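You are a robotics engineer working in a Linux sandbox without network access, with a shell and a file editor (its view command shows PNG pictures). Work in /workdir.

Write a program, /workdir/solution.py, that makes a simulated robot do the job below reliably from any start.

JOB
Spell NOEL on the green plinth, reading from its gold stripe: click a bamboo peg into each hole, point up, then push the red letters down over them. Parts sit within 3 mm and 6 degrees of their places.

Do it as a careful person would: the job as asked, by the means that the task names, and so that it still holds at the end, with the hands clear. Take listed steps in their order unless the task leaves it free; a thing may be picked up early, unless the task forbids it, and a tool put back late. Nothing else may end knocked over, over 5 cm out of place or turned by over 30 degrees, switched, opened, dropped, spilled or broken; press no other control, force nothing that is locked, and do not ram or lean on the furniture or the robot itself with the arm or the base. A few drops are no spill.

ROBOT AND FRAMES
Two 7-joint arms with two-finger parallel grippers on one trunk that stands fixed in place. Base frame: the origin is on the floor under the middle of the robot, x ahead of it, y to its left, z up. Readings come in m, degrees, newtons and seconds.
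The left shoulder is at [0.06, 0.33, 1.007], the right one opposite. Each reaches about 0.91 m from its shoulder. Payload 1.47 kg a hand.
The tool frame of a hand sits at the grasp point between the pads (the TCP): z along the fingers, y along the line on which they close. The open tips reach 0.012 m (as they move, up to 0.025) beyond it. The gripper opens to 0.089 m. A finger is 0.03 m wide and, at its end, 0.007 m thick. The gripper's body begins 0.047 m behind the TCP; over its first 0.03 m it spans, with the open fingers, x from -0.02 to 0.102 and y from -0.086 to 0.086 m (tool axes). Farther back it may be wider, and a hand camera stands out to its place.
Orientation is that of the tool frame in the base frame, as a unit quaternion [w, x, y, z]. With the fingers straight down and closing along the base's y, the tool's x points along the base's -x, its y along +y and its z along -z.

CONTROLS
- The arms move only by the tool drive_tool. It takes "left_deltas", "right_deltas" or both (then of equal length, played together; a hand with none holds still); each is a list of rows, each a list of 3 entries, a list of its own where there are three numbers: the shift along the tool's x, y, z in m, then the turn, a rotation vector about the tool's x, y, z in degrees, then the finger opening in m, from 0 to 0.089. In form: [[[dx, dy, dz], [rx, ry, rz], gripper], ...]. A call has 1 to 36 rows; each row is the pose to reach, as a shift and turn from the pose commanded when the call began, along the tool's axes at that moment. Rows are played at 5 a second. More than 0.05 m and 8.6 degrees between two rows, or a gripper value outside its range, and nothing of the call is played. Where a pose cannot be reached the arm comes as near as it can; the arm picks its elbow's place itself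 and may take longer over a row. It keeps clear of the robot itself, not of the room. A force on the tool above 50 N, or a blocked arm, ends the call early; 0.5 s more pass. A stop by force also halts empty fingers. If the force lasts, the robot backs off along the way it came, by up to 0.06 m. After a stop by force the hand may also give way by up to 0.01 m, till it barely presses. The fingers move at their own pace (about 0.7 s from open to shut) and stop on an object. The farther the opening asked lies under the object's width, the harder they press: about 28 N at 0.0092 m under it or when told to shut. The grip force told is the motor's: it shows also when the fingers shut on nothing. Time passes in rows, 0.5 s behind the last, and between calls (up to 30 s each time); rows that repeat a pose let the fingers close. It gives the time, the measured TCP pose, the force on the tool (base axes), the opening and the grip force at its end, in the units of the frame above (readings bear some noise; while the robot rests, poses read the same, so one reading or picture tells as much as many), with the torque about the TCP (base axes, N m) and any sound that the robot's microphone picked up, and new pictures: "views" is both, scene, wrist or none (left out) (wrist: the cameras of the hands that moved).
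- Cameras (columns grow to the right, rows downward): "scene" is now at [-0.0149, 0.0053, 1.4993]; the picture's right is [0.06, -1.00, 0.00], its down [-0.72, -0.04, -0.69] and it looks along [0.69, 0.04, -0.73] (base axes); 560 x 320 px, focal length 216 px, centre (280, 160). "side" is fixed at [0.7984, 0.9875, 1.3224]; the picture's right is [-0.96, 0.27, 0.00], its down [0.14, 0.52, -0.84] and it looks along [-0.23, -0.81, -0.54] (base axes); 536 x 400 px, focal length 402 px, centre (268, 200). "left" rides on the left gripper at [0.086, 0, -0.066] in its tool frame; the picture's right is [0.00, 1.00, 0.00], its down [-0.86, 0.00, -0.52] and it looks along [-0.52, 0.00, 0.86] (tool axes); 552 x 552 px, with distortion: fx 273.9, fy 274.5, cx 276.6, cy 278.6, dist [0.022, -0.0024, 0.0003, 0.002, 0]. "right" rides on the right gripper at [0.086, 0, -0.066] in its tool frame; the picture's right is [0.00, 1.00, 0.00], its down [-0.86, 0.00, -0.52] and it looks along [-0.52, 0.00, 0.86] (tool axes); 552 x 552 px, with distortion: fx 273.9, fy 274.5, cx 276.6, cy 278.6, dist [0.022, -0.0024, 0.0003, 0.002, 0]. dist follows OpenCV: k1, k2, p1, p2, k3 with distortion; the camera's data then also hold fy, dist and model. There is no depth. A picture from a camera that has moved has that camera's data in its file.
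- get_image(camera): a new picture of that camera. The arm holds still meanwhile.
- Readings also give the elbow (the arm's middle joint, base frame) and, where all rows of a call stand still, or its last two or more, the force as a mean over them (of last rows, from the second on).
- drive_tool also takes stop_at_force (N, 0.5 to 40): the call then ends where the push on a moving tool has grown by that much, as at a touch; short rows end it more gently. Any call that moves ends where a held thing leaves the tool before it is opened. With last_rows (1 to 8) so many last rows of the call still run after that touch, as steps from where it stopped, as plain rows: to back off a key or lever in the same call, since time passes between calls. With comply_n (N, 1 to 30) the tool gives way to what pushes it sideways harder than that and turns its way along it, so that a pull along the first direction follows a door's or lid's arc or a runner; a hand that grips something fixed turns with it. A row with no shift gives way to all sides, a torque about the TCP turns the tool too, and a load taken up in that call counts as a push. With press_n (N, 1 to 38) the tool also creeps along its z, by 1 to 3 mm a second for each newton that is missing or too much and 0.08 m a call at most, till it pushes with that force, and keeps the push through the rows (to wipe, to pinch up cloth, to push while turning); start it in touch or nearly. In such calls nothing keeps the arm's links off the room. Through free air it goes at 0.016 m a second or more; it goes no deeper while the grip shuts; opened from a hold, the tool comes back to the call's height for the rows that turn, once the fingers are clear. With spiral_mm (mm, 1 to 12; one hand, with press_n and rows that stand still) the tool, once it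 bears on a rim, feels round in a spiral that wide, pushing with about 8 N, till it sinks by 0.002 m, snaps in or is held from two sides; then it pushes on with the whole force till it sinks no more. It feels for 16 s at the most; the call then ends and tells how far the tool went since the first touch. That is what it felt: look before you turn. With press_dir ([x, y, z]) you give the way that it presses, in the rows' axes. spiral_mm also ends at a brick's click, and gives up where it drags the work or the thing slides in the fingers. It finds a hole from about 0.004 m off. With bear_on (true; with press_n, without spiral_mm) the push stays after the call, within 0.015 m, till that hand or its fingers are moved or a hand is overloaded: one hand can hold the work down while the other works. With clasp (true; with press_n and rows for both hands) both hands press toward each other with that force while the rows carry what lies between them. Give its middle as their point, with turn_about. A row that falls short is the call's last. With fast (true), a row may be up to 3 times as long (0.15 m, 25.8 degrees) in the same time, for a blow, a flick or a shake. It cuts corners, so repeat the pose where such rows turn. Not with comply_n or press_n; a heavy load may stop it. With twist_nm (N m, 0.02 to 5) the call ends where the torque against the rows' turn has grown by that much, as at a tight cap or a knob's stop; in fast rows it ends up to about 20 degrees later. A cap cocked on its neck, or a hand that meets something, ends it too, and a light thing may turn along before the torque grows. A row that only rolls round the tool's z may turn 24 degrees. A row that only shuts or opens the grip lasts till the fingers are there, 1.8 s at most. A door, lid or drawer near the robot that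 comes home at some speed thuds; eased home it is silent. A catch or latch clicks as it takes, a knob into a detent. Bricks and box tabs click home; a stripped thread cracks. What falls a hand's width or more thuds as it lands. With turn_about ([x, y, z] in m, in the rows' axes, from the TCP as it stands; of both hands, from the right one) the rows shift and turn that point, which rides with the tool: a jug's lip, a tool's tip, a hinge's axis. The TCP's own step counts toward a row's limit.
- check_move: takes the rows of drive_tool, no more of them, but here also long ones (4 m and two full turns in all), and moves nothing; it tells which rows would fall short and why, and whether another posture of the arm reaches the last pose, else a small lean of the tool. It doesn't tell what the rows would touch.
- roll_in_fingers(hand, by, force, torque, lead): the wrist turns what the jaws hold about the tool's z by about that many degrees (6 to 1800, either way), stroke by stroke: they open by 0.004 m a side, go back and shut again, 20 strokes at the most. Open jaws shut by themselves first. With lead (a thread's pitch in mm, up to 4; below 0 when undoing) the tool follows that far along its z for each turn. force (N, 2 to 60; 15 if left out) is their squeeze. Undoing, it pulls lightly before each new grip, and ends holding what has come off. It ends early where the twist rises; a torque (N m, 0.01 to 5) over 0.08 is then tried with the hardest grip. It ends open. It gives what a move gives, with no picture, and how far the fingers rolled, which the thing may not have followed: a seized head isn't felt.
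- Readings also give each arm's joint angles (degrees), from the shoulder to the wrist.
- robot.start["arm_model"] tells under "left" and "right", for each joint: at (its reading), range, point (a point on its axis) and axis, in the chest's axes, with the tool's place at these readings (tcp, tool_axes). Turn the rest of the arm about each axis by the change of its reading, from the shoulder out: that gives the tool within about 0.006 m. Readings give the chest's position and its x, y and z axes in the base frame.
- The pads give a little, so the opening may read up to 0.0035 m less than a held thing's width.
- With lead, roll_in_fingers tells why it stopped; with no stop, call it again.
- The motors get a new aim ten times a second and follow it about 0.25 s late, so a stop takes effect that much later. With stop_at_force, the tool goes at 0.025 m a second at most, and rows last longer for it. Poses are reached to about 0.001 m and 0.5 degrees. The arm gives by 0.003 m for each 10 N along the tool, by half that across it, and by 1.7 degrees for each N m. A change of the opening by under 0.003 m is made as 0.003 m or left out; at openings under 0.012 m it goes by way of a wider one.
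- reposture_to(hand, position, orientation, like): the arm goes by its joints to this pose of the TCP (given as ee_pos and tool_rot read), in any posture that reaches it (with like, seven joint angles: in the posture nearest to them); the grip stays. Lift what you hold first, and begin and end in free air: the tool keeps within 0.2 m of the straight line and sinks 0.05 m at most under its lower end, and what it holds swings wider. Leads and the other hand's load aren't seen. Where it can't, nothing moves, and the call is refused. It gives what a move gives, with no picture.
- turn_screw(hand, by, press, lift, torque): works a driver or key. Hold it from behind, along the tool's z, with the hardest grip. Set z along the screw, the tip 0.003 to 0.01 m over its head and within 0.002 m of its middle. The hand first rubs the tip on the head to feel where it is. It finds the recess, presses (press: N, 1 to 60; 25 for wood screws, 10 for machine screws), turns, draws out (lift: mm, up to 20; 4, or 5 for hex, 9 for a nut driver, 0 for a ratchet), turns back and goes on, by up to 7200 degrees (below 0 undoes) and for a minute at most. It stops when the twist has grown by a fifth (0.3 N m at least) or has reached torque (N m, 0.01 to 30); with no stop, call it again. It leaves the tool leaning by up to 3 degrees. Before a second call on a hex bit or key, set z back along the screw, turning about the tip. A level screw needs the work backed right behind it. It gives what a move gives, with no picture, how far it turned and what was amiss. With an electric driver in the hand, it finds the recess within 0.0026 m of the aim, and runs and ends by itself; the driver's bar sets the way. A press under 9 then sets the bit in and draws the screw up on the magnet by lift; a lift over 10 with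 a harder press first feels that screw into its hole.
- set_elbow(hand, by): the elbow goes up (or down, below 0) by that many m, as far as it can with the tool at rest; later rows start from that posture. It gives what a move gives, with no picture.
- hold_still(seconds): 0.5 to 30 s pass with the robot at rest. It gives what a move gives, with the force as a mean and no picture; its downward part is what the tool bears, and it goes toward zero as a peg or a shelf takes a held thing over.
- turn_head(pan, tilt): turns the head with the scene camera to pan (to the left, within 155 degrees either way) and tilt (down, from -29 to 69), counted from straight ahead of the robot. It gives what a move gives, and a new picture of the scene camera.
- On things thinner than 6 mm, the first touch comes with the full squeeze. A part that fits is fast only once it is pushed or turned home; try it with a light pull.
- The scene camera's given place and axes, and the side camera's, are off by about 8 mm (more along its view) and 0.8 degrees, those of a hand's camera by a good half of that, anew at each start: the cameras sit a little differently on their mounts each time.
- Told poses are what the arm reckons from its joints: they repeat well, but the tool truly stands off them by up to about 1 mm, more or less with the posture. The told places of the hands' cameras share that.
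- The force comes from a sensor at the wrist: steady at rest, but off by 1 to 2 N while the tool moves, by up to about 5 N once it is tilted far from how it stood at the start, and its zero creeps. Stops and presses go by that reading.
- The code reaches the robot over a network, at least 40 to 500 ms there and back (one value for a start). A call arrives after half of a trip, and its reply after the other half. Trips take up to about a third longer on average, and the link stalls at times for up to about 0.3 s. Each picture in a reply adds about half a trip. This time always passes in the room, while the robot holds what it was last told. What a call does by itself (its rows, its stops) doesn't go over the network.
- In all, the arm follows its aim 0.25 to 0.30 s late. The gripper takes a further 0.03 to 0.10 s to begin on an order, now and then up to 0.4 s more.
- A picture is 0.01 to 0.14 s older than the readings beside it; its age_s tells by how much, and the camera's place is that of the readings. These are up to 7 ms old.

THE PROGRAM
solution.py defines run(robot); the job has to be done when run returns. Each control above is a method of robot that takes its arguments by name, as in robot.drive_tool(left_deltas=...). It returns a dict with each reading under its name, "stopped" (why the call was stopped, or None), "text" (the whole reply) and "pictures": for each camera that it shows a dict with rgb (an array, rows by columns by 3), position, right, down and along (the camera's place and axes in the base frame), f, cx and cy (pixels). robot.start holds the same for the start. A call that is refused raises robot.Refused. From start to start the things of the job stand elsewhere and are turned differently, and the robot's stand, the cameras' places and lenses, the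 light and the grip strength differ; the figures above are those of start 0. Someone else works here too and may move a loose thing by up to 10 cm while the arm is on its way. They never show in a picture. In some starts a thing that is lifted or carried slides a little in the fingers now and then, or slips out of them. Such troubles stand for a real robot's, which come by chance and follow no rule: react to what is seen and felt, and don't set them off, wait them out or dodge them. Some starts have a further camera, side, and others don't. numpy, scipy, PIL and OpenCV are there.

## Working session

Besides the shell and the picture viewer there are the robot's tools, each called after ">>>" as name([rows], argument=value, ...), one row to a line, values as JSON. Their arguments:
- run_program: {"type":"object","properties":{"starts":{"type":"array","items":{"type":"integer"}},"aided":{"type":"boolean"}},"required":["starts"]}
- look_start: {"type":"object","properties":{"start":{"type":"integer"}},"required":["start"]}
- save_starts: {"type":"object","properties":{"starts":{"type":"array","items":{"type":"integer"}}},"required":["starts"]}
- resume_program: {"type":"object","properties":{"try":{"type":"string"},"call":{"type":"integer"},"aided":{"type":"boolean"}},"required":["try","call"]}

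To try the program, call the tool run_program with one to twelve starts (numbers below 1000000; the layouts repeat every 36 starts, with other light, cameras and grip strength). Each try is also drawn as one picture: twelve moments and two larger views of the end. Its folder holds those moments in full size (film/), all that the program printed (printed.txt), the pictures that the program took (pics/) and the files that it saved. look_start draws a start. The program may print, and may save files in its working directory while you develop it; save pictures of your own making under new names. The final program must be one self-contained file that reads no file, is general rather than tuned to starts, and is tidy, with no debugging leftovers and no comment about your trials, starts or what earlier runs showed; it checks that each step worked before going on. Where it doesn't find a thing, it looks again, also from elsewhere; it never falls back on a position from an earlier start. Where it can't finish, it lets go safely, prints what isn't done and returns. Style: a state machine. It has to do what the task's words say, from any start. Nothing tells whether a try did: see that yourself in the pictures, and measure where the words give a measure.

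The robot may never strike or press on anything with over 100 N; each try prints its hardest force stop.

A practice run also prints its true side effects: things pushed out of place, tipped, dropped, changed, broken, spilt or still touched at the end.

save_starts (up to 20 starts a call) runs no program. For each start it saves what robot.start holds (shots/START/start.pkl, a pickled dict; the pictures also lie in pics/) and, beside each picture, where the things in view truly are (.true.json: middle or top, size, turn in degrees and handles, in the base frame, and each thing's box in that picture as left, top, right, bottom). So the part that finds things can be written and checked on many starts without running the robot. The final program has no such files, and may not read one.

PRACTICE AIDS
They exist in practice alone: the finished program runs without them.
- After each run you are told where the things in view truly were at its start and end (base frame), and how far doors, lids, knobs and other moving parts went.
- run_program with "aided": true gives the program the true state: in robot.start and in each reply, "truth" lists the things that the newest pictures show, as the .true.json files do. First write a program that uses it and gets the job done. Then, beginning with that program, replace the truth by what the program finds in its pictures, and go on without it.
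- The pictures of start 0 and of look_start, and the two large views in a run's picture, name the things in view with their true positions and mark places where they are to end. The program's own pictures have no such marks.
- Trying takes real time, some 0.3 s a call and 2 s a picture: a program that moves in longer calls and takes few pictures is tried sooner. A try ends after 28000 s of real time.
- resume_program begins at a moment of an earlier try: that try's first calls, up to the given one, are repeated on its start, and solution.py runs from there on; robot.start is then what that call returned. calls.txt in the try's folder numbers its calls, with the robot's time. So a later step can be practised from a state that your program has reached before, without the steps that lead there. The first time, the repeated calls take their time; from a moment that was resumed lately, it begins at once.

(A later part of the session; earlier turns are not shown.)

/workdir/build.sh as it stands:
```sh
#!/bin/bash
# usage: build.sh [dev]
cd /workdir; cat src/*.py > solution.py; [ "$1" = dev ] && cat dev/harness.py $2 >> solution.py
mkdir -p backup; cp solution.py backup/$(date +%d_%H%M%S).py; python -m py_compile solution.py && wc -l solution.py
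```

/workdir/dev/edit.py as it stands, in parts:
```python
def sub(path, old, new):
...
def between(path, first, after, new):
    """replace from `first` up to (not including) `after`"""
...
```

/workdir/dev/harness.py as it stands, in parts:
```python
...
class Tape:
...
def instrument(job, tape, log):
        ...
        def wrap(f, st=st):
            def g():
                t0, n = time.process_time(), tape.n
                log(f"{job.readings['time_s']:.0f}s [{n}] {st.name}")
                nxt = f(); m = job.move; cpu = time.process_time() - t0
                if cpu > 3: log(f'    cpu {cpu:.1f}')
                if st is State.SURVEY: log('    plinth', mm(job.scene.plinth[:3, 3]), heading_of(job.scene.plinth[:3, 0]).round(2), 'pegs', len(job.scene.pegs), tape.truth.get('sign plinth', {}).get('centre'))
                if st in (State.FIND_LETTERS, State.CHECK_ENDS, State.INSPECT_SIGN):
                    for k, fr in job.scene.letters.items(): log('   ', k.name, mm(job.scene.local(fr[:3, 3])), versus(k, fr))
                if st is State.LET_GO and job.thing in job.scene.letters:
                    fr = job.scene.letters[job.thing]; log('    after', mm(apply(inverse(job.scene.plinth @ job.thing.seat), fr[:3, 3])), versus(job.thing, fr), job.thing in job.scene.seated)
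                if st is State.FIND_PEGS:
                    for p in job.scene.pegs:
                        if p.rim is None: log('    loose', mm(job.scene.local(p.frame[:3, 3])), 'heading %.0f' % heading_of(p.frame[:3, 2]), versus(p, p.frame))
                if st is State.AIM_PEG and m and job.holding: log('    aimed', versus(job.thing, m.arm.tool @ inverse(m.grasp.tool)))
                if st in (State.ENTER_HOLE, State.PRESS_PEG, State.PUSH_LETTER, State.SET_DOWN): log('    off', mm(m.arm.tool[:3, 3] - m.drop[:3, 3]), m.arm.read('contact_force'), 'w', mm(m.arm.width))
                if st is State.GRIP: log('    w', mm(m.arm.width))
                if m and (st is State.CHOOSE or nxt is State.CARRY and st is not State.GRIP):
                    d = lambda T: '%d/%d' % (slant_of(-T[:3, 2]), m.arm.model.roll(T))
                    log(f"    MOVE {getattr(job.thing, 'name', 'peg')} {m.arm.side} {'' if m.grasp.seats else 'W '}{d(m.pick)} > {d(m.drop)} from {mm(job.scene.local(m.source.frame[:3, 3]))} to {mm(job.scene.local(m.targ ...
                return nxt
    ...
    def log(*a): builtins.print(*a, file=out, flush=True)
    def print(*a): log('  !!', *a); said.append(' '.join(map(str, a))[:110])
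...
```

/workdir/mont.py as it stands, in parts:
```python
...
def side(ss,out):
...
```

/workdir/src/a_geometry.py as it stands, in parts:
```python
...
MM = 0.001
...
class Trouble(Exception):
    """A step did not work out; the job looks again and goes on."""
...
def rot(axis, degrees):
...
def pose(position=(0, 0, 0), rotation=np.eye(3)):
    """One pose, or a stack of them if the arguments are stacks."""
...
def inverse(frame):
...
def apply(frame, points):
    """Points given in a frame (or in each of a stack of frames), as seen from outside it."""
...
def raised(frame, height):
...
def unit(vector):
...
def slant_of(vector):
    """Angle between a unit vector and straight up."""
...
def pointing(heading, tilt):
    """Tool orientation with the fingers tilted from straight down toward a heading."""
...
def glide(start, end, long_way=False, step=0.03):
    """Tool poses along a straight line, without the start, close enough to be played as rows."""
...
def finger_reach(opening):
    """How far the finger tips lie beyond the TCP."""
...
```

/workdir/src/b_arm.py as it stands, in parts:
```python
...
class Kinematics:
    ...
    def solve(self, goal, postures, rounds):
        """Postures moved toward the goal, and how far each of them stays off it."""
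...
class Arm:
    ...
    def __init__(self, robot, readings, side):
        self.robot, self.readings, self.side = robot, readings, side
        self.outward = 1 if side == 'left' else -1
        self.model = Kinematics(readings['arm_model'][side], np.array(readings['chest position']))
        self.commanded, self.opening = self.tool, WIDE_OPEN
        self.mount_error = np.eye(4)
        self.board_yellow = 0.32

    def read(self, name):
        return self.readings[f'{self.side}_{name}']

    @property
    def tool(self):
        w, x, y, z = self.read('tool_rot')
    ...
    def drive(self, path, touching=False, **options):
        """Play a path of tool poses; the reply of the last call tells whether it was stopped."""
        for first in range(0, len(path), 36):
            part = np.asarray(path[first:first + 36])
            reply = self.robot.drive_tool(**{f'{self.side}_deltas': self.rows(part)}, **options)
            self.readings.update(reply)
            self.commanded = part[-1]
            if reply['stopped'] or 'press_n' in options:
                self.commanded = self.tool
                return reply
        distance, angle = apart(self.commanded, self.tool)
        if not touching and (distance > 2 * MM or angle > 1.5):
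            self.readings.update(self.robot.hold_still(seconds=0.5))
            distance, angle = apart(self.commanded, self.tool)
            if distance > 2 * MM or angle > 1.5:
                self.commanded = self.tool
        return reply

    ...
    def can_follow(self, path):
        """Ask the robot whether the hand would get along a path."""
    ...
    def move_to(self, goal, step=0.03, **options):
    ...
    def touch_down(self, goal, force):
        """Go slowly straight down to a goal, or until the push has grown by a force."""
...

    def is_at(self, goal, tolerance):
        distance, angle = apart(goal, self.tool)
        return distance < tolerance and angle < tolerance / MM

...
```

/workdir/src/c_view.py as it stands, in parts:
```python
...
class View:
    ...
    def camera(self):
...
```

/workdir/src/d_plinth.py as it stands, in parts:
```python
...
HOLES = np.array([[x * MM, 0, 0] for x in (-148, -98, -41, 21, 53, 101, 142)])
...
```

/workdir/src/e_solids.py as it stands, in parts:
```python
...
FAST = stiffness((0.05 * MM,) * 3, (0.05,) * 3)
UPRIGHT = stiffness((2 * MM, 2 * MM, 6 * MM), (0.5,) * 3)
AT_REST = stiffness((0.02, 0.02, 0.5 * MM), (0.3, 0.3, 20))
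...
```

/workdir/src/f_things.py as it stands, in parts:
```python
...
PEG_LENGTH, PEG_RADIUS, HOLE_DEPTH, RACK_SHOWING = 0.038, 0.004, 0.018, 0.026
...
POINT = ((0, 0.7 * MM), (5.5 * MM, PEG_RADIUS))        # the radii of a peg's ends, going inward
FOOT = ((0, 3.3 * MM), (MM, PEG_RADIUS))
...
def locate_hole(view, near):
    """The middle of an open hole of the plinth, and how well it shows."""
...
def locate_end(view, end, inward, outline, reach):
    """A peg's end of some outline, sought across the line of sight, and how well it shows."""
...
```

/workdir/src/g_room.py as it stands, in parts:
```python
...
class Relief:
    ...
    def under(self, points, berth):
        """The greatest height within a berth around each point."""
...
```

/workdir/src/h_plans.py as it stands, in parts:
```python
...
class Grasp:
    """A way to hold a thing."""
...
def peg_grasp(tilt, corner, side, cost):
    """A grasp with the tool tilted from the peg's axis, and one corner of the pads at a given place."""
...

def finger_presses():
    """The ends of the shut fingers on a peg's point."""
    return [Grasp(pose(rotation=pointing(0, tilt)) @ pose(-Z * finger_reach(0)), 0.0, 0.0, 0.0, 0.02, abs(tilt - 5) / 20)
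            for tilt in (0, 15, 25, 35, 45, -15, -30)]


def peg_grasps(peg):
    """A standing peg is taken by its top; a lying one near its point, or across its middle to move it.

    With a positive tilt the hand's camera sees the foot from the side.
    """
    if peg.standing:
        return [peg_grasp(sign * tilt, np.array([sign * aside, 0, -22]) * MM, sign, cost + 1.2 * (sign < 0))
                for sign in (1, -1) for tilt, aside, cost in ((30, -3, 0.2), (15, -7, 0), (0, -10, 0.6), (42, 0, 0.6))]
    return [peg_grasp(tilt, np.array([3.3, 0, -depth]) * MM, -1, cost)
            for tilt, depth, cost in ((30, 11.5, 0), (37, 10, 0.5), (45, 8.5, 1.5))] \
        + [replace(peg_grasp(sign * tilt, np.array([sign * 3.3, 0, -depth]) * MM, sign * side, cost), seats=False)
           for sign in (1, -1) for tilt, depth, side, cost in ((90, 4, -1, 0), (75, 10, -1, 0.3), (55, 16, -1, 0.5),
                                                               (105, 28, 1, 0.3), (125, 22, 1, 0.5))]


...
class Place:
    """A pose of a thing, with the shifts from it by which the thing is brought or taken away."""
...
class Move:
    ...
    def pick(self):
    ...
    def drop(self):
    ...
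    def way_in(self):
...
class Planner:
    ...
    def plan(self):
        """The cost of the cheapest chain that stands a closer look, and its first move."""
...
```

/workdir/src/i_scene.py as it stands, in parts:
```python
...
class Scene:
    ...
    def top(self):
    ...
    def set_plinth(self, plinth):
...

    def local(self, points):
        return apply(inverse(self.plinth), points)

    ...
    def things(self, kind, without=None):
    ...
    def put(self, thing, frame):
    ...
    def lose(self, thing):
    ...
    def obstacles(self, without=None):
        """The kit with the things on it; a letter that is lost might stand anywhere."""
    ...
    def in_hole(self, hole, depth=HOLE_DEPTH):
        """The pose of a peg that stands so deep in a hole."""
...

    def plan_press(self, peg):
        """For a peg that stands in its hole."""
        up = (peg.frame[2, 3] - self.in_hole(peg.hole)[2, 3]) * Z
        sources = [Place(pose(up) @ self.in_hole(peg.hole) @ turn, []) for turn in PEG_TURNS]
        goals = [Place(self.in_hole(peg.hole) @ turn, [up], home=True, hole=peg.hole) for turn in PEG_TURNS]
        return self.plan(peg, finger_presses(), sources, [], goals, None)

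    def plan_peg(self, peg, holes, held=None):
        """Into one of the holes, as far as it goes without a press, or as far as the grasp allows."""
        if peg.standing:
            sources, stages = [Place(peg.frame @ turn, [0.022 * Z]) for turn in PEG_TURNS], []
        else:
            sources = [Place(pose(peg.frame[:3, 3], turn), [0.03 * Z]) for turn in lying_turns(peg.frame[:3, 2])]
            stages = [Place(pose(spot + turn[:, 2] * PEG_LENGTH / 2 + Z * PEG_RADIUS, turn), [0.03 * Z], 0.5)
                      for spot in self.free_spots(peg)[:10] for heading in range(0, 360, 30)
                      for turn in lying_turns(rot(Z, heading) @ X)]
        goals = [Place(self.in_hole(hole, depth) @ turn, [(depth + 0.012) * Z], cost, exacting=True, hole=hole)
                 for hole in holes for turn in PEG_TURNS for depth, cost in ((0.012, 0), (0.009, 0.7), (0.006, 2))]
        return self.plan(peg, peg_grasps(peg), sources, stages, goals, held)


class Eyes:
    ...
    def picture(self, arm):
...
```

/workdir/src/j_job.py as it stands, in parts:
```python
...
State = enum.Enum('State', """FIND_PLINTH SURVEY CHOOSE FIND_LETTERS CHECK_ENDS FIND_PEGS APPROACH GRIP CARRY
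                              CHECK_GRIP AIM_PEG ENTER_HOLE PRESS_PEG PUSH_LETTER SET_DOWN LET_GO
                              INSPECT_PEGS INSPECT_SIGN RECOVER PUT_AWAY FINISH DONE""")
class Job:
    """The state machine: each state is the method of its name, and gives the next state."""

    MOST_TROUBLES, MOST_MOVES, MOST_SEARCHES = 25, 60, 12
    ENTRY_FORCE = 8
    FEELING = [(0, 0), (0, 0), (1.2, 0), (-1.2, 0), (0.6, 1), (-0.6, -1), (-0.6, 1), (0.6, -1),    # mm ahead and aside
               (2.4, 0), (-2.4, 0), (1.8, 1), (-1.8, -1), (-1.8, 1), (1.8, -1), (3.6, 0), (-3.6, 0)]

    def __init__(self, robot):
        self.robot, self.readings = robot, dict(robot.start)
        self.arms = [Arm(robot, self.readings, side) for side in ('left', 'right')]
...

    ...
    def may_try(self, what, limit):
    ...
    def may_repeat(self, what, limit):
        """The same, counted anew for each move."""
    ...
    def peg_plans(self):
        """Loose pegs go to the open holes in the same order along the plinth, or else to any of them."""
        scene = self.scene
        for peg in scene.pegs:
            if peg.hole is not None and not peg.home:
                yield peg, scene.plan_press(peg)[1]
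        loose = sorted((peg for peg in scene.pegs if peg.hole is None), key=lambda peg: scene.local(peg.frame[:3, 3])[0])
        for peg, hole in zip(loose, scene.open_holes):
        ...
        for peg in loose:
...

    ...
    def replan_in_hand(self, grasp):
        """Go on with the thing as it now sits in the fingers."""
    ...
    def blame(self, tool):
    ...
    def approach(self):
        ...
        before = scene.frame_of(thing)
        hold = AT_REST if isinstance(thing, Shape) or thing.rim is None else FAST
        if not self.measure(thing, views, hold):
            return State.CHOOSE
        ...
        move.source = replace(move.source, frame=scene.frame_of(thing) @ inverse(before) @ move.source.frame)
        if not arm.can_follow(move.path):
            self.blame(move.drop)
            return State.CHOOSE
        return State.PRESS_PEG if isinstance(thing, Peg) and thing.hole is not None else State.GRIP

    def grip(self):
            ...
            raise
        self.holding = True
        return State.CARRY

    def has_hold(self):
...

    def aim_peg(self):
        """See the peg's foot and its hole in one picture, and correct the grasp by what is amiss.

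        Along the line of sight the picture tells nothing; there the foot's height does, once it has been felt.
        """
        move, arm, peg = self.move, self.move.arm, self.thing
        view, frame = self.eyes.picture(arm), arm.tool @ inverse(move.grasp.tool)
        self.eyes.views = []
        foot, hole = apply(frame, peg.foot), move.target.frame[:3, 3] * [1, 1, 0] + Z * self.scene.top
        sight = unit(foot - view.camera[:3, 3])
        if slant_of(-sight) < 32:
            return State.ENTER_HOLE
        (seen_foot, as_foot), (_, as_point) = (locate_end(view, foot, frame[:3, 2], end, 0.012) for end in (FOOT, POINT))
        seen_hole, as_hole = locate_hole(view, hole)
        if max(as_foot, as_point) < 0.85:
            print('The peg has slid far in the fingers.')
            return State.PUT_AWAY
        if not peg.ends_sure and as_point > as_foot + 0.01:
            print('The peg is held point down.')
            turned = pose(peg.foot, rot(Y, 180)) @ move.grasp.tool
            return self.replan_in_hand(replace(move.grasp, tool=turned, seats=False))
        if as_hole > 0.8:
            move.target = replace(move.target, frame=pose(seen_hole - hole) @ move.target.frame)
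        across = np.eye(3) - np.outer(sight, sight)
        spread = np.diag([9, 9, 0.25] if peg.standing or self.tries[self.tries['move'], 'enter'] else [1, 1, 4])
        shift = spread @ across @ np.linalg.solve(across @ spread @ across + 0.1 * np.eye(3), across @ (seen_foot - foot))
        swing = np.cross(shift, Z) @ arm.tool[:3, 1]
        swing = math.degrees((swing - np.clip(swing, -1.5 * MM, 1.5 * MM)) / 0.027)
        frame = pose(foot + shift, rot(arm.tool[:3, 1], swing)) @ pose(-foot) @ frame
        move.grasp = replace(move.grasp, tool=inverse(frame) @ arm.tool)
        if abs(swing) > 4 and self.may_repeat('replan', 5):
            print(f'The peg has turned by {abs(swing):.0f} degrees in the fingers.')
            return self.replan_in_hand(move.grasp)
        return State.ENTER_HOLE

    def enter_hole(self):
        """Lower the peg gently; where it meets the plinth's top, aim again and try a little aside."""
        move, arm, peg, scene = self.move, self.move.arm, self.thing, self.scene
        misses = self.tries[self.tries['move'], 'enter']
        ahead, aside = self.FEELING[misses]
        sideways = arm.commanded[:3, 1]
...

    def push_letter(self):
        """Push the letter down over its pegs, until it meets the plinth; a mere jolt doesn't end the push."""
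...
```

```bash
cd /workdir; for k in 0 1 2 3; do echo k$k; for s in 9 2 1 12 3 21 5 34; do grep -h "^PRESS k$k" runs/023_start$s/log.txt | sed "s/^PRESS k. /$s /; s/ pl 0//; s/  */ /g" ; done > v/k$k.txt; echo snaps $(grep -c SNAP v/k$k.txt) of $(wc -l < v/k$k.txt); done; cat v/k0.txt v/k1.txt | cut -c1-100
```

```text
k0
snaps 19 of 28
k1
snaps 13 of 26
k2
snaps 5 of 26
k3
snaps 0 of 28
9 SNAP tool 0 from 4.8 to -2.2 went [ 1.2 -1. ] turn 0.8 F [-2. 2. 23.] 3s true 19 tilt 0
9 ---- tool 15 from 5.6 to 4.4 went [ 1.7 -0.6] turn 1.9 F [-2. 1. 24.] 3s true 19 tilt 0
9 SNAP tool 0 from 5.8 to -1.4 went [ 0.5 -0.1] turn 1.5 F [-1. -1. 22.] 3s true 19 tilt 0
2 SNAP tool 0 from 4.4 to -2.2 went [ 2.2 -1.3] turn 0.5 F [-1. 1. 23.] 3s true 19 tilt 0
2 ---- tool 0 from 5.0 to 3.7 went [2.7 1.9] turn 1.3 F [-2. -1. 24.] 3s true 19 tilt 0
2 SNAP tool 0 from 5.5 to -1.8 went [1.5 1.4] turn 0.9 F [-2. -1. 23.] 3s true 19 tilt 0
1 ---- tool 15 from 4.6 to 3.7 went [ 0.8 -1.2] turn 2.1 F [-2. 0. 23.] 3s true 19 tilt 0
1 SNAP tool 15 from 3.8 to -3.3 went [ 1.3 -0.9] turn 1.8 F [-1. 0. 22.] 3s true 19 tilt 0
1 ---- tool 15 from 3.9 to 2.7 went [ 0.8 -1.4] turn 2.5 F [-2. 1. 24.] 3s true 19 tilt 0
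1 SNAP tool 15 from 4.1 to -3.3 went [-0.7 0.4] turn 1.5 F [-1. 0. 17.] 3s true 19 tilt 0
1 SNAP tool 15 from 4.4 to -2.9 went [ 0.9 -0.2] turn 1.7 F [-2. -1. 20.] 3s true 19 tilt 0
12 SNAP tool 0 from 5.7 to -1.8 went [ 1.7 -0.7] turn 1.0 F [-2. 0. 22.] 3s true 19 tilt 0
12 SNAP tool 0 from 4.6 to -1.6 went [ 0.9 -0.8] turn 1.2 F [-1. 0. 19.] 3s true 19 tilt 0
12 SNAP tool 15 from 4.5 to -2.0 went [ 0.1 -0.4] turn 1.4 F [-2. 1. 18.] 3s true 19 tilt 0
12 SNAP tool 0 from 13.0 to -2.0 went [1.8 2.1] turn 1.3 F [-1. 0. 22.] 3s true 19 tilt 0
3 SNAP tool 0 from 4.1 to -3.0 went [ 2.4 -0.9] turn 0.8 F [-1. 1. 23.] 3s true 19 tilt 0
3 ---- tool 0 from 11.8 to 9.9 went [ 5.2 -3.4] turn 1.7 F [-2. 0. 24.] 3s true 4 tilt 7
3 SNAP tool 0 from 3.7 to -2.9 went [ 1.7 -0.6] turn 1.2 F [-1. 1. 22.] 3s true 19 tilt 0
3 SNAP tool 0 from 3.6 to -3.0 went [1.7 1. ] turn 1.3 F [-0. -1. 23.] 3s true 19 tilt 0
21 SNAP tool 15 from 5.9 to -1.3 went [-0.6 -0.3] turn 1.6 F [-0. 0. 16.] 3s true 19 tilt 0
21 ---- tool 25 from 6.5 to 5.0 went [ 0. -2.1] turn 3.2 F [-4. 0. 24.] 3s true 12 tilt 1
21 ---- tool 30 from 5.2 to 1.7 went [-1.3 2.4] turn 3.9 F [-4. 3. 22.] 3s true 12 tilt 4
5 SNAP tool 0 from 6.9 to -1.1 went [-0.6 -0.2] turn 1.3 F [ 0. 0. 15.] 3s true 19 tilt 0
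5 ---- tool 15 from 6.1 to 5.0 went [ 0.8 -2. ] turn 2.1 F [-2. 0. 23.] 3s true 19 tilt 0
5 ---- tool 15 from 6.8 to 5.6 went [ 0.1 -0.5] turn 2.1 F [-3. 1. 24.] 3s true 19 tilt 1
5 SNAP tool 16 from 5.9 to -1.9 went [-0.6 0.4] turn 1.3 F [-1. -1. 16.] 3s true 19 tilt 0
5 SNAP tool 15 from 4.8 to -2.5 went [1.1 0.9] turn 1.9 F [-2. -0. 21.] 3s true 19 tilt 0
34 SNAP tool 15 from 6.4 to -1.2 went [0. 0.2] turn 1.2 F [ 0. 1. 16.] 3s true 19 tilt 0
9 SNAP tool 0 from 6.5 to -1.3 went [ 1.5 -1. ] turn 0.4 F [-1. 0. 2.] 5s true 19 tilt 0
9 ---- tool 15 from -1.2 to -2.0 went [ 1.9 -0.3] turn 0.8 F [-0. 1. 8.] 17s true 19 tilt 0
9 SNAP tool 0 from 6.4 to -0.5 went [1.4 1.2] turn 1.0 F [-2. -0. 2.] 7s true 19 tilt 0
2 SNAP tool 0 from 6.0 to -1.2 went [ 2.2 -2.1] turn 0.9 F [-1. 1. 2.] 5s true 19 tilt 0
2 ---- tool 0 from -0.8 to -1.7 went [1.1 0.9] turn 1.3 F [-0. 0. 8.] 17s true 19 tilt 0
1 ---- tool 15 from -1.9 to -2.6 went [ 1.3 -0.1] turn 1.0 F [-3. -0. 8.] 17s true 19 tilt 0
1 ---- tool 15 from 12.3 to 4.6 went [-1.6 -0.7] turn 1.7 F [-2. 1. 2.] 4s true 12 tilt 3
1 ---- tool 15 from 13.0 to -3.0 went [2.1 8.4] turn 2.0 F [-2. 1. 2.] 4s true 12 tilt 1
1 SNAP tool 15 from 6.1 to -1.9 went [ 1. -0.6] turn 3.0 F [-1. -1. 2.] 9s true 19 tilt 0
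12 SNAP tool 0 from 6.4 to -0.9 went [ 2.2 -0.5] turn 0.9 F [-0. 0. 1.] 6s true 19 tilt 0
12 SNAP tool 15 from 5.0 to -1.2 went [ 0.4 -2.5] turn 1.4 F [-1. 1. 2.] 12s true 19 tilt 0
12 SNAP tool 0 from 5.7 to -1.1 went [1. 0.4] turn 0.9 F [-1. -0. 2.] 6s true 19 tilt 0
3 SNAP tool 0 from 5.2 to -2.1 went [ 2.1 -0.6] turn 0.2 F [-1. 0. 2.] 5s true 19 tilt 0
3 ---- tool 0 from 12.7 to 11.6 went [ 1.7 -2.7] turn 0.4 F [ 1. -0. 7.] 17s true 4 tilt 5
3 SNAP tool 0 from 12.3 to 2.3 went [ 2.1 -2. ] turn 0.6 F [ 0. -0. -1.] 3s true 18 tilt 1
3 SNAP tool 0 from 5.2 to -2.2 went [1.7 1. ] turn 0.8 F [-1. -0. 1.] 8s true 19 tilt 0
21 ---- tool 25 from 6.4 to 6.0 went [ 1.2 -1.2] turn 1.4 F [-2. 0. 6.] 18s true 12 tilt 4
21 ---- tool 25 from -2.4 to -12.8 went [ 0.3 -0.2] turn 0.9 F [0. 0. 8.] 18s true 15 tilt 90
21 ---- tool 25 from 6.2 to 5.2 went [-0.7 -0.6] turn 1.1 F [-2. 0. 7.] 18s true 12 tilt 4
21 ---- tool 30 from 5.1 to -11.6 went [-10.1 8.7] turn 8.6 F [ 0. 0. -0.] 13s true 11 tilt 5
5 SNAP tool 15 from 6.4 to -1.4 went [-0.7 -0.8] turn 1.1 F [-0. 0. 10.] 17s true 19 tilt 0
5 ---- tool 15 from -0.3 to -1.0 went [ 1.6 -0.2] turn 1.0 F [-2. -0. 7.] 17s true 19 tilt 0
5 ---- tool 15 from 0.1 to -0.9 went [ 0.9 -0.5] turn 1.1 F [-2. 1. 8.] 17s true 19 tilt 0
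5 ---- tool 15 from 6.6 to 2.9 went [0.9 1.5] turn 0.6 F [-3. 0. 8.] 17s true 13 tilt 0
34 SNAP tool 0 from 5.7 to -0.6 went [2.7 0. ] turn 1.4 F [-1. 0. 2.] 11s true 19 tilt 0
34 SNAP tool 15 from 7.5 to -0.1 went [2.8 0. ] turn 1.5 F [-1. 1. 1.] 16s true 19 tilt 0
```

```bash
cd /workdir; for k in 2 3 4 -; do echo k$k; for s in 9 2 1 12 3 21 5 34; do grep -h "^ENTRY $k" runs/023_start$s/log.txt | sed "s/^ENTRY . /$s /; s/ pl 0//; s/ off [^d]*depth//; s/tool/t/; s/ moved.*//; s/true/T/; s/tilt //" | tr '\n' '|'; done; echo; done; grep -h "^PRESS k2" runs/023_start21/log.txt | cut -c1-110;  grep -h "^PRESS k3" runs/023_start21/log.txt | cut -c1-110
```

```text
k2
9 n0 t 15 -0.3 3.8 9.1 9.1 T 9 0|9 n0 t 15 0.6 5.7 12.5 12.5 T 12 0|2 n0 t 15 -0.0 4.4 6.5 12.0 T 12 2|2 n0 t 15 0.6 5.3 11.3 11.3 T 11 0|1 n0 t 15 -0.2 4.4 5.4 5.8 T 6 5|1 n0 t 12 1.5 1.4 1.4 1.4 T 0 3|12 n0 t 15 0.1 1.1 1.1 1.1 T 1 1|12 n0 t 15 0.5 4.0 6.0 13.4 T 13 1|12 n0 t 15 0.9 4.0 6.7 12.8 T 13 2|3 n0 t 15 -0.4 5.2 6.1 11.4 T 12 3|3 n0 t 11 1.0 1.2 1.2 1.2 T 0 8|21 n0 t 29 0.4 5.4 11.4 11.4 T 11 2|21 n0 t 15 1.0 1.0 1.0 1.0 T 0 1|5 n0 t 15 0.2 4.7 10.0 10.0 T 10 0|5 n0 t 29 1.7 6.1 11.9 11.9 T 11 1|34 n0 t 14 0.8 5.5 11.9 11.9 T 12 2|
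k3
9 n0 t 13 1.6 1.6 1.6 1.6 T 0 2|9 n0 t 15 1.8 6.7 11.2 11.2 T 10 0|9 n0 t 15 0.5 5.5 11.6 11.6 T 12 1|2 n0 t 11 1.4 1.5 1.5 1.5 T 0 5|2 n0 t 15 0.4 6.3 11.9 11.9 T 12 3|1 n0 t 15 0.6 5.9 11.1 11.1 T 11 1|1 n0 t 15 0.1 3.8 5.4 5.9 T 5 6|1 n1 t 13 1.5 6.4 11.7 11.7 T 12 3|12 n1 t 15 -0.7 4.8 10.9 10.9 T 12 1|12 n0 t 15 0.0 0.2 0.2 0.2 T 0 2|12 n0 t 13 0.7 1.1 1.1 1.1 T 0 7|3 n0 t 11 1.9 2.1 2.1 2.1 T 0 8|3 n0 t 15 1.2 6.7 12.0 12.0 T 12 2|21 n0 t 26 0.4 0.8 0.8 0.8 T 0 6|21 n1 t 15 0.3 3.9 10.2 10.2 T 10 1|5 n0 t 15 0.2 5.9 11.1 11.1 T 11 0|5 n0 t 15 1.1 5.5 11.2 11.2 T 12 2|5 n0 t 15 0.4 0.5 0.5 0.5 T 0 3|34 n0 t 15 1.2 6.0 12.9 12.9 T 13 0|34 n0 t 29 0.5 6.7 12.2 12.2 T 12 2|
k4
9 n1 t 15 1.5 6.4 11.6 11.6 T 12 0|9 n0 t 15 2.1 10.2 10.2 10.2 T 9 0|9 n0 t 15 0.1 6.0 12.4 12.4 T 12 0|2 n0 t 15 0.6 11.5 11.5 11.5 T 11 0|2 n1 t 12 1.2 6.6 9.4 9.4 T 9 3|1 n0 t 16 -0.8 -0.6 -0.6 -0.6 T 0 1|1 n0 t 30 0.2 0.6 0.6 0.6 T 0 5|12 n0 t 15 0.2 6.6 12.1 12.1 T 12 0|12 n0 t 15 1.5 10.0 10.0 10.0 T 9 1|12 n1 t 15 1.4 6.6 12.1 12.1 T 12 1|3 n0 t 15 0.5 11.6 11.6 11.6 T 12 0|3 n0 t 15 0.0 5.7 6.6 11.6 T 12 4|3 n0 t 15 0.4 0.8 0.8 0.8 T 0 6|21 n0 t 42 -0.1 6.0 11.2 11.2 T 12 2|5 n0 t 15 -0.3 5.9 11.5 11.5 T 12 1|5 n0 t 28 0.1 0.2 0.2 0.2 T 0 3|5 n1 t 15 0.6 6.4 10.8 10.8 T 11 3|34 n0 t 15 2.0 14.3 14.3 14.3 T 13 1|34 n0 t 42 1.5 1.5 1.5 1.5 T 0 0|
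k-
1 n1 t 16 4.0 4.0 11.8 11.8 T 12 0|1 n1 t 31 5.0 5.0 6.0 11.4 T 12 3|12 n1 t 16 4.6 4.6 6.0 6.4 T 6 4|3 n1 t 15 5.3 5.3 6.1 6.6 T 6 5|3 n1 t 13 3.8 3.8 4.8 5.5 T 5 6|3 n1 t 19 5.0 5.0 11.9 11.9 T 12 2|21 n0 t 15 4.8 4.8 11.8 11.8 T 12 0|21 n1 t 26 3.3 3.3 3.9 5.0 T 5 6|21 n0 t 29 4.6 4.6 11.1 11.1 T 12 1|5 n1 t 28 4.9 4.9 11.5 11.5 T 12 2|34 n1 t 42 3.9 3.9 5.4 9.2 T 9 0|
PRESS k2 ---- tool 25 from 6.2 to 5.3 went [ 0.1 -0.8] turn 1.2 F [-2. -0. 14.] 4s true 12 tilt 1 pl 0
PRESS k2 ---- tool 25 from 6.8 to 5.8 went [ 0.4 -0.9] turn 1.1 F [-2.  0. 13.] 4s true 12 tilt 2 pl 0
PRESS k2 ---- tool 25 from 6.6 to 5.1 went [-0.8 -1.3] turn 1.3 F [-1.  0. 14.] 4s true 12 tilt 1 pl 0
PRESS k2 ---- tool 30 from 5.6 to 4.2 went [0.2 0.3] turn 1.4 F [-1.  1. 11.] 4s true 12 tilt 4 pl 0
PRESS k3 ---- tool 15 from 6.7 to 5.9 went [ 3.  -1.9] turn 1.4 F [-9.  1. 23.] 3s true 13 tilt 0 pl 0
PRESS k3 ---- tool 25 from 6.2 to 5.5 went [ 1.9 -2.4] turn 1.6 F [-12.   2.  24.] 3s true 12 tilt 1 pl 0
PRESS k3 ---- tool 25 from 6.7 to 5.7 went [ 1.5 -1.7] turn 1.3 F [-14.   5.  23.] 3s true 12 tilt 3 pl 0
PRESS k3 ---- tool 30 from 5.7 to 4.9 went [ 2.1 -1.1] turn 1.2 F [-14.   6.  23.] 3s true 12 tilt 4 pl 0
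```

```bash
cd /workdir/dev; cat > p.py <<'E'
from edit import *
# arm
sub('b_arm.py','''        self.board_yellow = 0.32
''','''        self.board_yellow = 0.32
        self.clicks = 0                         # heard while this arm worked

    def note(self, reply):
        self.readings.update(reply)
        self.clicks += 'snap' in str(reply.get('heard'))
''')
sub('b_arm.py','''            self.readings.update(reply)
            self.commanded = part[-1]
            if reply['stopped'] or 'press_n' in options:''','''            self.note(reply)
            self.commanded = part[-1]
            if reply['stopped'] or 'press_n' in options:''')
sub('b_arm.py','self.readings.update(self.robot.hold_still(seconds=0.5))','self.note(self.robot.hold_still(seconds=0.5))')
sub('b_arm.py','''        self.readings.update(reply)
        self.commanded = goal if''','''        self.note(reply)
        self.commanded = goal if''')
sub('b_arm.py','''    def is_at(self, goal, tolerance):''','''    def press(self, force, give, stirring):
        """Press straight down while stirring (rows of mm ahead and aside), and give way to a push from the side."""
        aside = self.commanded[:3, 1]
        path = pose(np.asarray(stirring) * MM @ [unit(np.cross(aside, Z)), aside]) @ self.commanded
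        self.drive(path, press_n=force, comply_n=give, press_dir=(-self.commanded[2, :3]).tolist())
        self.note(self.robot.hold_still(seconds=0.5))
        self.commanded = self.tool

    def is_at(self, goal, tolerance):''')
# grasps
between('h_plans.py','def finger_presses():','    if peg.standing:','''def finger_presses():
    """The ends of the shut fingers on a peg's point."""
    return [Grasp(pose(rotation=pointing(0, tilt)) @ pose(-Z * finger_reach(0)), 0.0, 0.0, 0.0, 0.02, abs(tilt) / 10)
            for tilt in (0, 8, 16, -8)]


def peg_grasps(peg):
    """A standing peg is taken from above; a lying one near its point, or across its middle to move it.

    With a positive tilt the hand's camera sees the foot from the side.
    """
''')
sub('h_plans.py','''        return [peg_grasp(sign * tilt, np.array([sign * aside, 0, -22]) * MM''','''        depth = 22 if peg.hole is None else 14
        return [peg_grasp(sign * tilt, np.array([sign * aside, 0, -depth]) * MM''')
between('i_scene.py','    def plan_press(self, peg):','        if peg.standing:','''    def plan_press(self, peg, grasps):
        """For a peg that stands in its hole."""
        up = (peg.frame[2, 3] - self.in_hole(peg.hole)[2, 3]) * Z
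        sources = [Place(pose(peg.frame[:3, 3], turn[:3, :3]), []) for turn in PEG_TURNS]
        goals = [Place(pose(-up) @ source.frame, [up], home=True, hole=peg.hole) for source in sources]
        return self.plan(peg, grasps, sources, [], goals, None)

    def plan_peg(self, peg, holes, held=None):
        """Into one of the holes, as far as it goes without a press, or as far as the grasp allows."""
        cover = self.obstacles(peg).under(apply(self.plinth, HOLES), 0.008) - self.top
''')
sub('i_scene.py','''                 for hole in holes for turn in PEG_TURNS for depth, cost in ((0.012, 0), (0.009, 0.7), (0.006, 2))]''','''                 for hole in holes if cover[hole] < MM
                 for turn in PEG_TURNS for depth, cost in ((0.012, 0), (0.009, 0.7), (0.007, 2))]''')
sub('i_scene.py','''    def local(self, points):''','''    def shift(self, by):
        """The board has slid, with all that is on it."""
        self.set_plinth(pose(by) @ self.plinth)
        for thing, frame in [*self.things(Shape), *self.things(Peg)]:
            self.put(thing, pose(by) @ frame)

    def local(self, points):''')
# job
between('j_job.py','    ENTRY_FORCE = 8','    def __init__','''    STILL = np.zeros((12, 2))                   # ways to stir a peg, in mm ahead and aside
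    SPIRAL = np.array([(0.6 + row / 20) * np.array([1.3, 0.8]) * (rot(Z, 40 * row) @ X)[:2] for row in range(36)])
    ROCKING = np.array([(3 * math.sin(row * math.pi / 12), 0.8 * math.sin(row * math.pi / 2)) for row in range(25)])

''')
sub('j_job.py','AIM_PEG ENTER_HOLE PRESS_PEG PUSH_LETTER','AIM_PEG ENTER_HOLE SINK_PEG PRESS_PEG PUSH_LETTER')
sub('j_job.py','''        """Loose pegs go to the open holes in the same order along the plinth, or else to any of them."""
        scene = self.scene
        for peg in scene.pegs:
            if peg.hole is not None and not peg.home:
                yield peg, scene.plan_press(peg)[1]
''','''        """A peg in a hole is pressed with the finger tips and in the grip by turns; only the grip frees a jam.

        Loose pegs go to the open holes in the same order along the plinth, or else to any of them.
        """
        scene = self.scene
        for peg in scene.pegs:
            if peg.hole is not None and not peg.home:
                grip_first = self.tries['press', peg.hole] % 2 or peg.showing > PEG_LENGTH - 0.009
                for grasps in (finger_presses(), peg_grasps(peg))[::-1 if grip_first else 1]:
                    yield peg, scene.plan_press(peg, grasps)[1]
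''')
sub('j_job.py','''        hold = AT_REST if isinstance(thing, Shape) or thing.rim is None else FAST
''','''        hold = AT_REST if isinstance(thing, Shape) or thing.rim is None else FAST if thing.hole is None else UPRIGHT
''')
sub('j_job.py','''        if not arm.can_follow(move.path):
            self.blame(move.drop)
            return State.CHOOSE
        return State.PRESS_PEG if isinstance(thing, Peg) and thing.hole is not None else State.GRIP
''','''        if not arm.can_follow(move.path):
            self.blame(move.drop)
            return State.CHOOSE
        return State.GRIP if move.grasp.opening else State.PRESS_PEG
''')
sub('j_job.py','''        self.holding = True
        return State.CARRY
''','''        self.holding = True
        return State.SINK_PEG if isinstance(self.thing, Peg) and self.thing.hole is not None else State.CARRY
''')
between('j_job.py','    def aim_peg(self):','    def push_letter(self):','''    def aim_peg(self):
        """See the peg's foot and its hole in one picture, and correct the grasp by what is amiss.

        Along the line of sight the picture tells nothing; there the foot's height does, once it has been felt.
        """
        move, arm, peg, scene = self.move, self.move.arm, self.thing, self.scene
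        view, frame = self.eyes.picture(arm), arm.tool @ inverse(move.grasp.tool)
        self.eyes.views = []
        foot, hole = apply(frame, peg.foot), apply(scene.plinth, HOLES[move.target.hole])
        sight = unit(foot - view.camera[:3, 3])
        if slant_of(-sight) < 32:
            return State.ENTER_HOLE
        (seen_foot, as_foot), (_, as_point) = (locate_end(view, foot, frame[:3, 2], end, 0.012) for end in (FOOT, POINT))
        if max(as_foot, as_point) < 0.85:
            print('The peg has slid far in the fingers.')
            return State.PUT_AWAY
        if not peg.ends_sure and as_point > as_foot + 0.01:
            print('The peg is held point down.')
            turned = pose(peg.foot, rot(Y, 180)) @ move.grasp.tool
            return self.replan_in_hand(replace(move.grasp, tool=turned, seats=False))
        seen_hole, as_hole = locate_hole(view, hole)
        astray = (seen_hole - hole) * (as_hole > 0.8)
        if np.linalg.norm(astray) > 2.5 * MM:
            scene.shift(astray)
            move.target = replace(move.target, frame=pose(astray) @ move.target.frame)
            astray = 0
        felt = self.tries[self.tries['move'], 'enter'] > 0
        spread = np.diag([9, 9, 0.25] if felt else [1.5, 1.5, 1] if peg.standing else [1, 1, 2])
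        across = np.eye(3) - np.outer(sight, sight)
        shift = spread @ across @ np.linalg.solve(across @ spread @ across + 0.1 * np.eye(3),
                                                  across @ (seen_foot - foot - astray))
        swing = np.cross(shift, Z) @ arm.tool[:3, 1]
        swing = math.degrees((swing - np.clip(swing, -1.5 * MM, 1.5 * MM)) / 0.026) * felt
        frame = pose(foot + shift, rot(arm.tool[:3, 1], swing)) @ pose(-foot) @ frame
        move.grasp = replace(move.grasp, tool=inverse(frame) @ arm.tool)
        return State.ENTER_HOLE

    def peg_depth(self):
        """How far the foot of the peg in the hand is under the plinth's top."""
        return self.scene.top - apply(self.move.arm.tool @ inverse(self.move.grasp.tool), self.thing.foot)[2]

    def enter_hole(self):
        """Lower the peg gently; where it meets the plinth's top, feel round for the hole, and then aim again."""
        move, arm = self.move, self.move.arm
        arm.move_to(raised(move.way_in[0], -6 * MM), step=0.005)
        lag = (arm.commanded - arm.tool)[:3, 3] * [1, 1, 0]
        arm.touch_down(pose(lag) @ move.drop, 3)
        if self.peg_depth() < 2.5 * MM:
            arm.press(4, 3, self.SPIRAL)
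        if 2.5 * MM < self.peg_depth() < 5 * MM:
            arm.press(7, 1.5, self.STILL[:6])
        if self.peg_depth() > 4.5 * MM:
            return State.SINK_PEG
        move.grasp = replace(move.grasp, tool=raised(move.grasp.tool, -self.peg_depth()))
        arm.drive(glide(arm.commanded, raised(arm.commanded, 5 * MM), step=0.003), touching=True)
        arm.move_to(move.way_in[0], step=0.005)
        if self.may_repeat('enter', 4):
            return State.AIM_PEG
        print('The peg does not go into its hole.')
        return State.PUT_AWAY

    def sink_peg(self):
        """Take the peg down to where it has to click, rocking it if it jams.  Drawn out, it would lift the plinth."""
        move, arm, peg, scene = self.move, self.move.arm, self.thing, self.scene
        for stirring in (self.STILL[:6], self.ROCKING, self.ROCKING * [-1.3, 1]):
            if self.peg_depth() < 0.009 and arm.tool[2, 3] > move.drop[2, 3] + MM:
                arm.press(7, 2.5 if stirring.any() else 1.5, stirring)
        peg.hole, peg.rim = move.target.hole, scene.top
        peg.frame = scene.in_hole(peg.hole, min(self.peg_depth(), 0.013))
        return State.PRESS_PEG if move.target.home else State.LET_GO

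    def press_peg(self):
        """Press a peg that stands in its hole until it clicks; it does so only while nothing pushes it aside."""
        move, arm, peg = self.move, self.move.arm, self.thing
        clicks = arm.clicks
        if not self.holding:
            arm.move_to(raised(move.pick, 8 * MM), step=0.008)
            if not arm.touch_down(raised(move.pick, move.drop[2, 3] - move.pick[2, 3] - 5 * MM), 2)['stopped']:
                self.scene.lose(peg)
                arm.move_to(move.ready, step=0.01)
                raise Trouble('the fingers do not meet the peg')
        arm.press(20 if self.holding else 25, 1.5, self.STILL)
        peg.clicked |= arm.clicks > clicks or not self.holding and self.peg_depth() > HOLE_DEPTH - MM
        peg.home = peg.clicked or not self.may_try(('press', peg.hole), 6)
        peg.frame = self.scene.in_hole(peg.hole, HOLE_DEPTH if peg.home else min(self.peg_depth(), 0.012))
        self.pegs_inspected = False
        return State.LET_GO

''')
E
python p.py; cd ..; grep -n "def let_go" -A16 src/j_job.py; sed -i "s/if st in (State.ENTER_HOLE, State.PRESS_PEG, State.PUSH_LETTER, State.SET_DOWN): log/if st in (State.ENTER_HOLE, State.SINK_PEG, State.PRESS_PEG) and job.thing: log('    depth %.1f' % (job.peg_depth() * 1e3), 'clicked' * job.thing.clicked, 'thumb' * (not job.holding), 'tool %.0f' % slant_of(-m.arm.tool[:3, 2]), versus(job.thing, m.arm.tool @ inverse(m.grasp.tool)))\n                if st in (State.PUSH_LETTER, State.SET_DOWN): log/" dev/harness.py; cat dev/flow.py
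```

```text
551:    def let_go(self):
552-        """Open, draw back, and see how the thing has come to rest."""
553-        move, arm, thing = self.move, self.move.arm, self.thing
554-        arm.open_to(move.grasp.opening)
555-        self.holding = False
556-        arm.move_to(backed(arm.commanded, move.grasp.run_up), step=0.015)
557-        if isinstance(thing, Shape):
558-            views = [self.eyes.picture(each) for each in self.arms]
559-            if self.measure(thing, views, ANYHOW if move.target.home else AT_REST) and self.is_seated(thing):
560-                self.scene.seated.add(thing)
561-            self.letters_stay(views)
562-        elif thing.hole is None:
563-            self.measure(thing, [self.eyes.picture(arm)], AT_REST)
564-        return State.CHOOSE
565-
566-    # ------------------------------------------------------------------------ when things go wrong
567-
from tape import *
import re
def flow(tag):
    """one line per peg contact: entry touches and presses, with the board's drift"""
    T=read(tag); s=int(tag.split('start')[1]); P=true_plinth(s); rd=dict(T[0][2]); last=None; out=[]; ref=None
    def drift(tr):
        d=[]
        for t in tr:
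            if t['name']=='sign kit board': return (np.array(t['centre'][:2])-apply(P,[0,-.06,0])[:2])*1e3
            if t['name']=='bamboo peg' and t['tilt']<3 and t['centre'][2]<.773 and t['centre'][2]>.769:
                H=apply(P,RACK_HOLES)[:,:2]; e=np.array(t['centre'][:2])-H; e=e[np.linalg.norm(e,axis=1).argmin()]
                if np.linalg.norm(e)<.018: d.append(e*1e3)
            if t['name']=='sign plinth': d.append((np.array(t['centre'][:2])-P[:2,3])*1e3)
        return np.mean(d,0) if d else None
    old=np.zeros(2)
    for n,(name,args,r) in enumerate(T):
        if not isinstance(r,dict) or name=='check_move': continue
        if name=='drive_tool':
            side='left' if 'left_deltas' in args else 'right'; went=(np.array(r[side+'_ee_pos'])-rd[side+'_ee_pos'])*1e3
            w,x,y,z=rd[side+'_tool_rot']; R=Rotation.from_quat([x,y,z,w]).as_matrix(); tl=f"{side[0]}{slant_of(-R[:,2]):.0f}{'' if R[2,0]<0 else 'hi'}"
            if args.get('stop_at_force') in (8,10,12) and rd[side+'_grip_width']<.01 and rd[side+'_grasp_force']>5: out.append(f"e{-went[2]-3:.0f}")
            if 'press_n' in args: out.append(f"P{n}:{tl}[{went[0]:.0f},{went[1]:.0f},{-went[2]:.0f}]{'*' if r.get('heard') else '-'}{r['time_s']-rd['time_s']:.0f}s")
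        rd.update(r)
        if r.get('truth'):
            d=drift(r['truth'])
            if d is not None and np.linalg.norm(d-old)>1.6: out.append(f'DRIFT@{n}{d.round().astype(int).tolist()}'); old=d
    print(s,open(f'runs/{tag}/log.txt').readline().strip()[:9],' '.join(out)[:int(os.environ.get('W',700))])
for pat in sys.argv[1:]:
    for d in sorted(glob.glob('runs/'+pat)): flow(os.path.basename(d))
```

```bash
cd /workdir/dev; cat > p.py <<'E'
from edit import *
sub('j_job.py','''        swing = math.degrees((swing - np.clip(swing, -1.5 * MM, 1.5 * MM)) / 0.026) * felt
''','''        swing = math.degrees((swing - np.clip(swing, *np.array([-1, 1]) * (1.5 if felt else 3) * MM)) / 0.026)
''')
E
python p.py; cat > flow.py <<'E'
import re,sys,glob,os
"""one line per run, from its log"""
for pat in sys.argv[1:]:
    for d in sorted(glob.glob('/workdir/runs/'+pat)):
        out=[]; st=None
        for l in open(d+'/log.txt'):
            m=re.match(r'(\d+)s \[(\d+)\] (\w+)',l)
            if m: st,n=m[3],m[2]; continue
            m=re.match(r'\s+depth (\S+) (clicked)? ?(thumb)? ?tool (\d+)',l)
            if m:
                x=float(m[1])
                if st=='ENTER_HOLE': out.append(f'e{x:.0f}' if x>0 else f'miss@{n}')
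                if st=='SINK_PEG': out.append(f's{x:.0f}')
                if st=='PRESS_PEG': out.append(('T' if m[3] else 'G')+m[4]+('*' if m[2] else f'-@{n}'))
            m=re.match(r'\s+MOVE (\S+) (\w)\w+ (W )?',l)
            if m and m[1]!='peg': out.append(f'<{m[1]}{m[2]}{"w" if m[3] else ""}>')
            if l.startswith('  !!'): out.append(f'[{n}:'+re.sub(r'The |the |hand |did not get there |stopped in row \d+ \(\w+ ?\w*\): ','',l[5:].strip())[:int(os.environ.get('W',44))]+']')
            if 'Traceback' in l: out.append('CRASH')
        print(d.split('start')[1],' '.join(out))
E
cat > o_pegs.py <<'E'
PEGS_ONLY=True
DROPS={True:(0.2,1),False:(0,0)}
E
cd ..; ./build.sh dev; python -c "import solution"
```

```text
2453 solution.py
```

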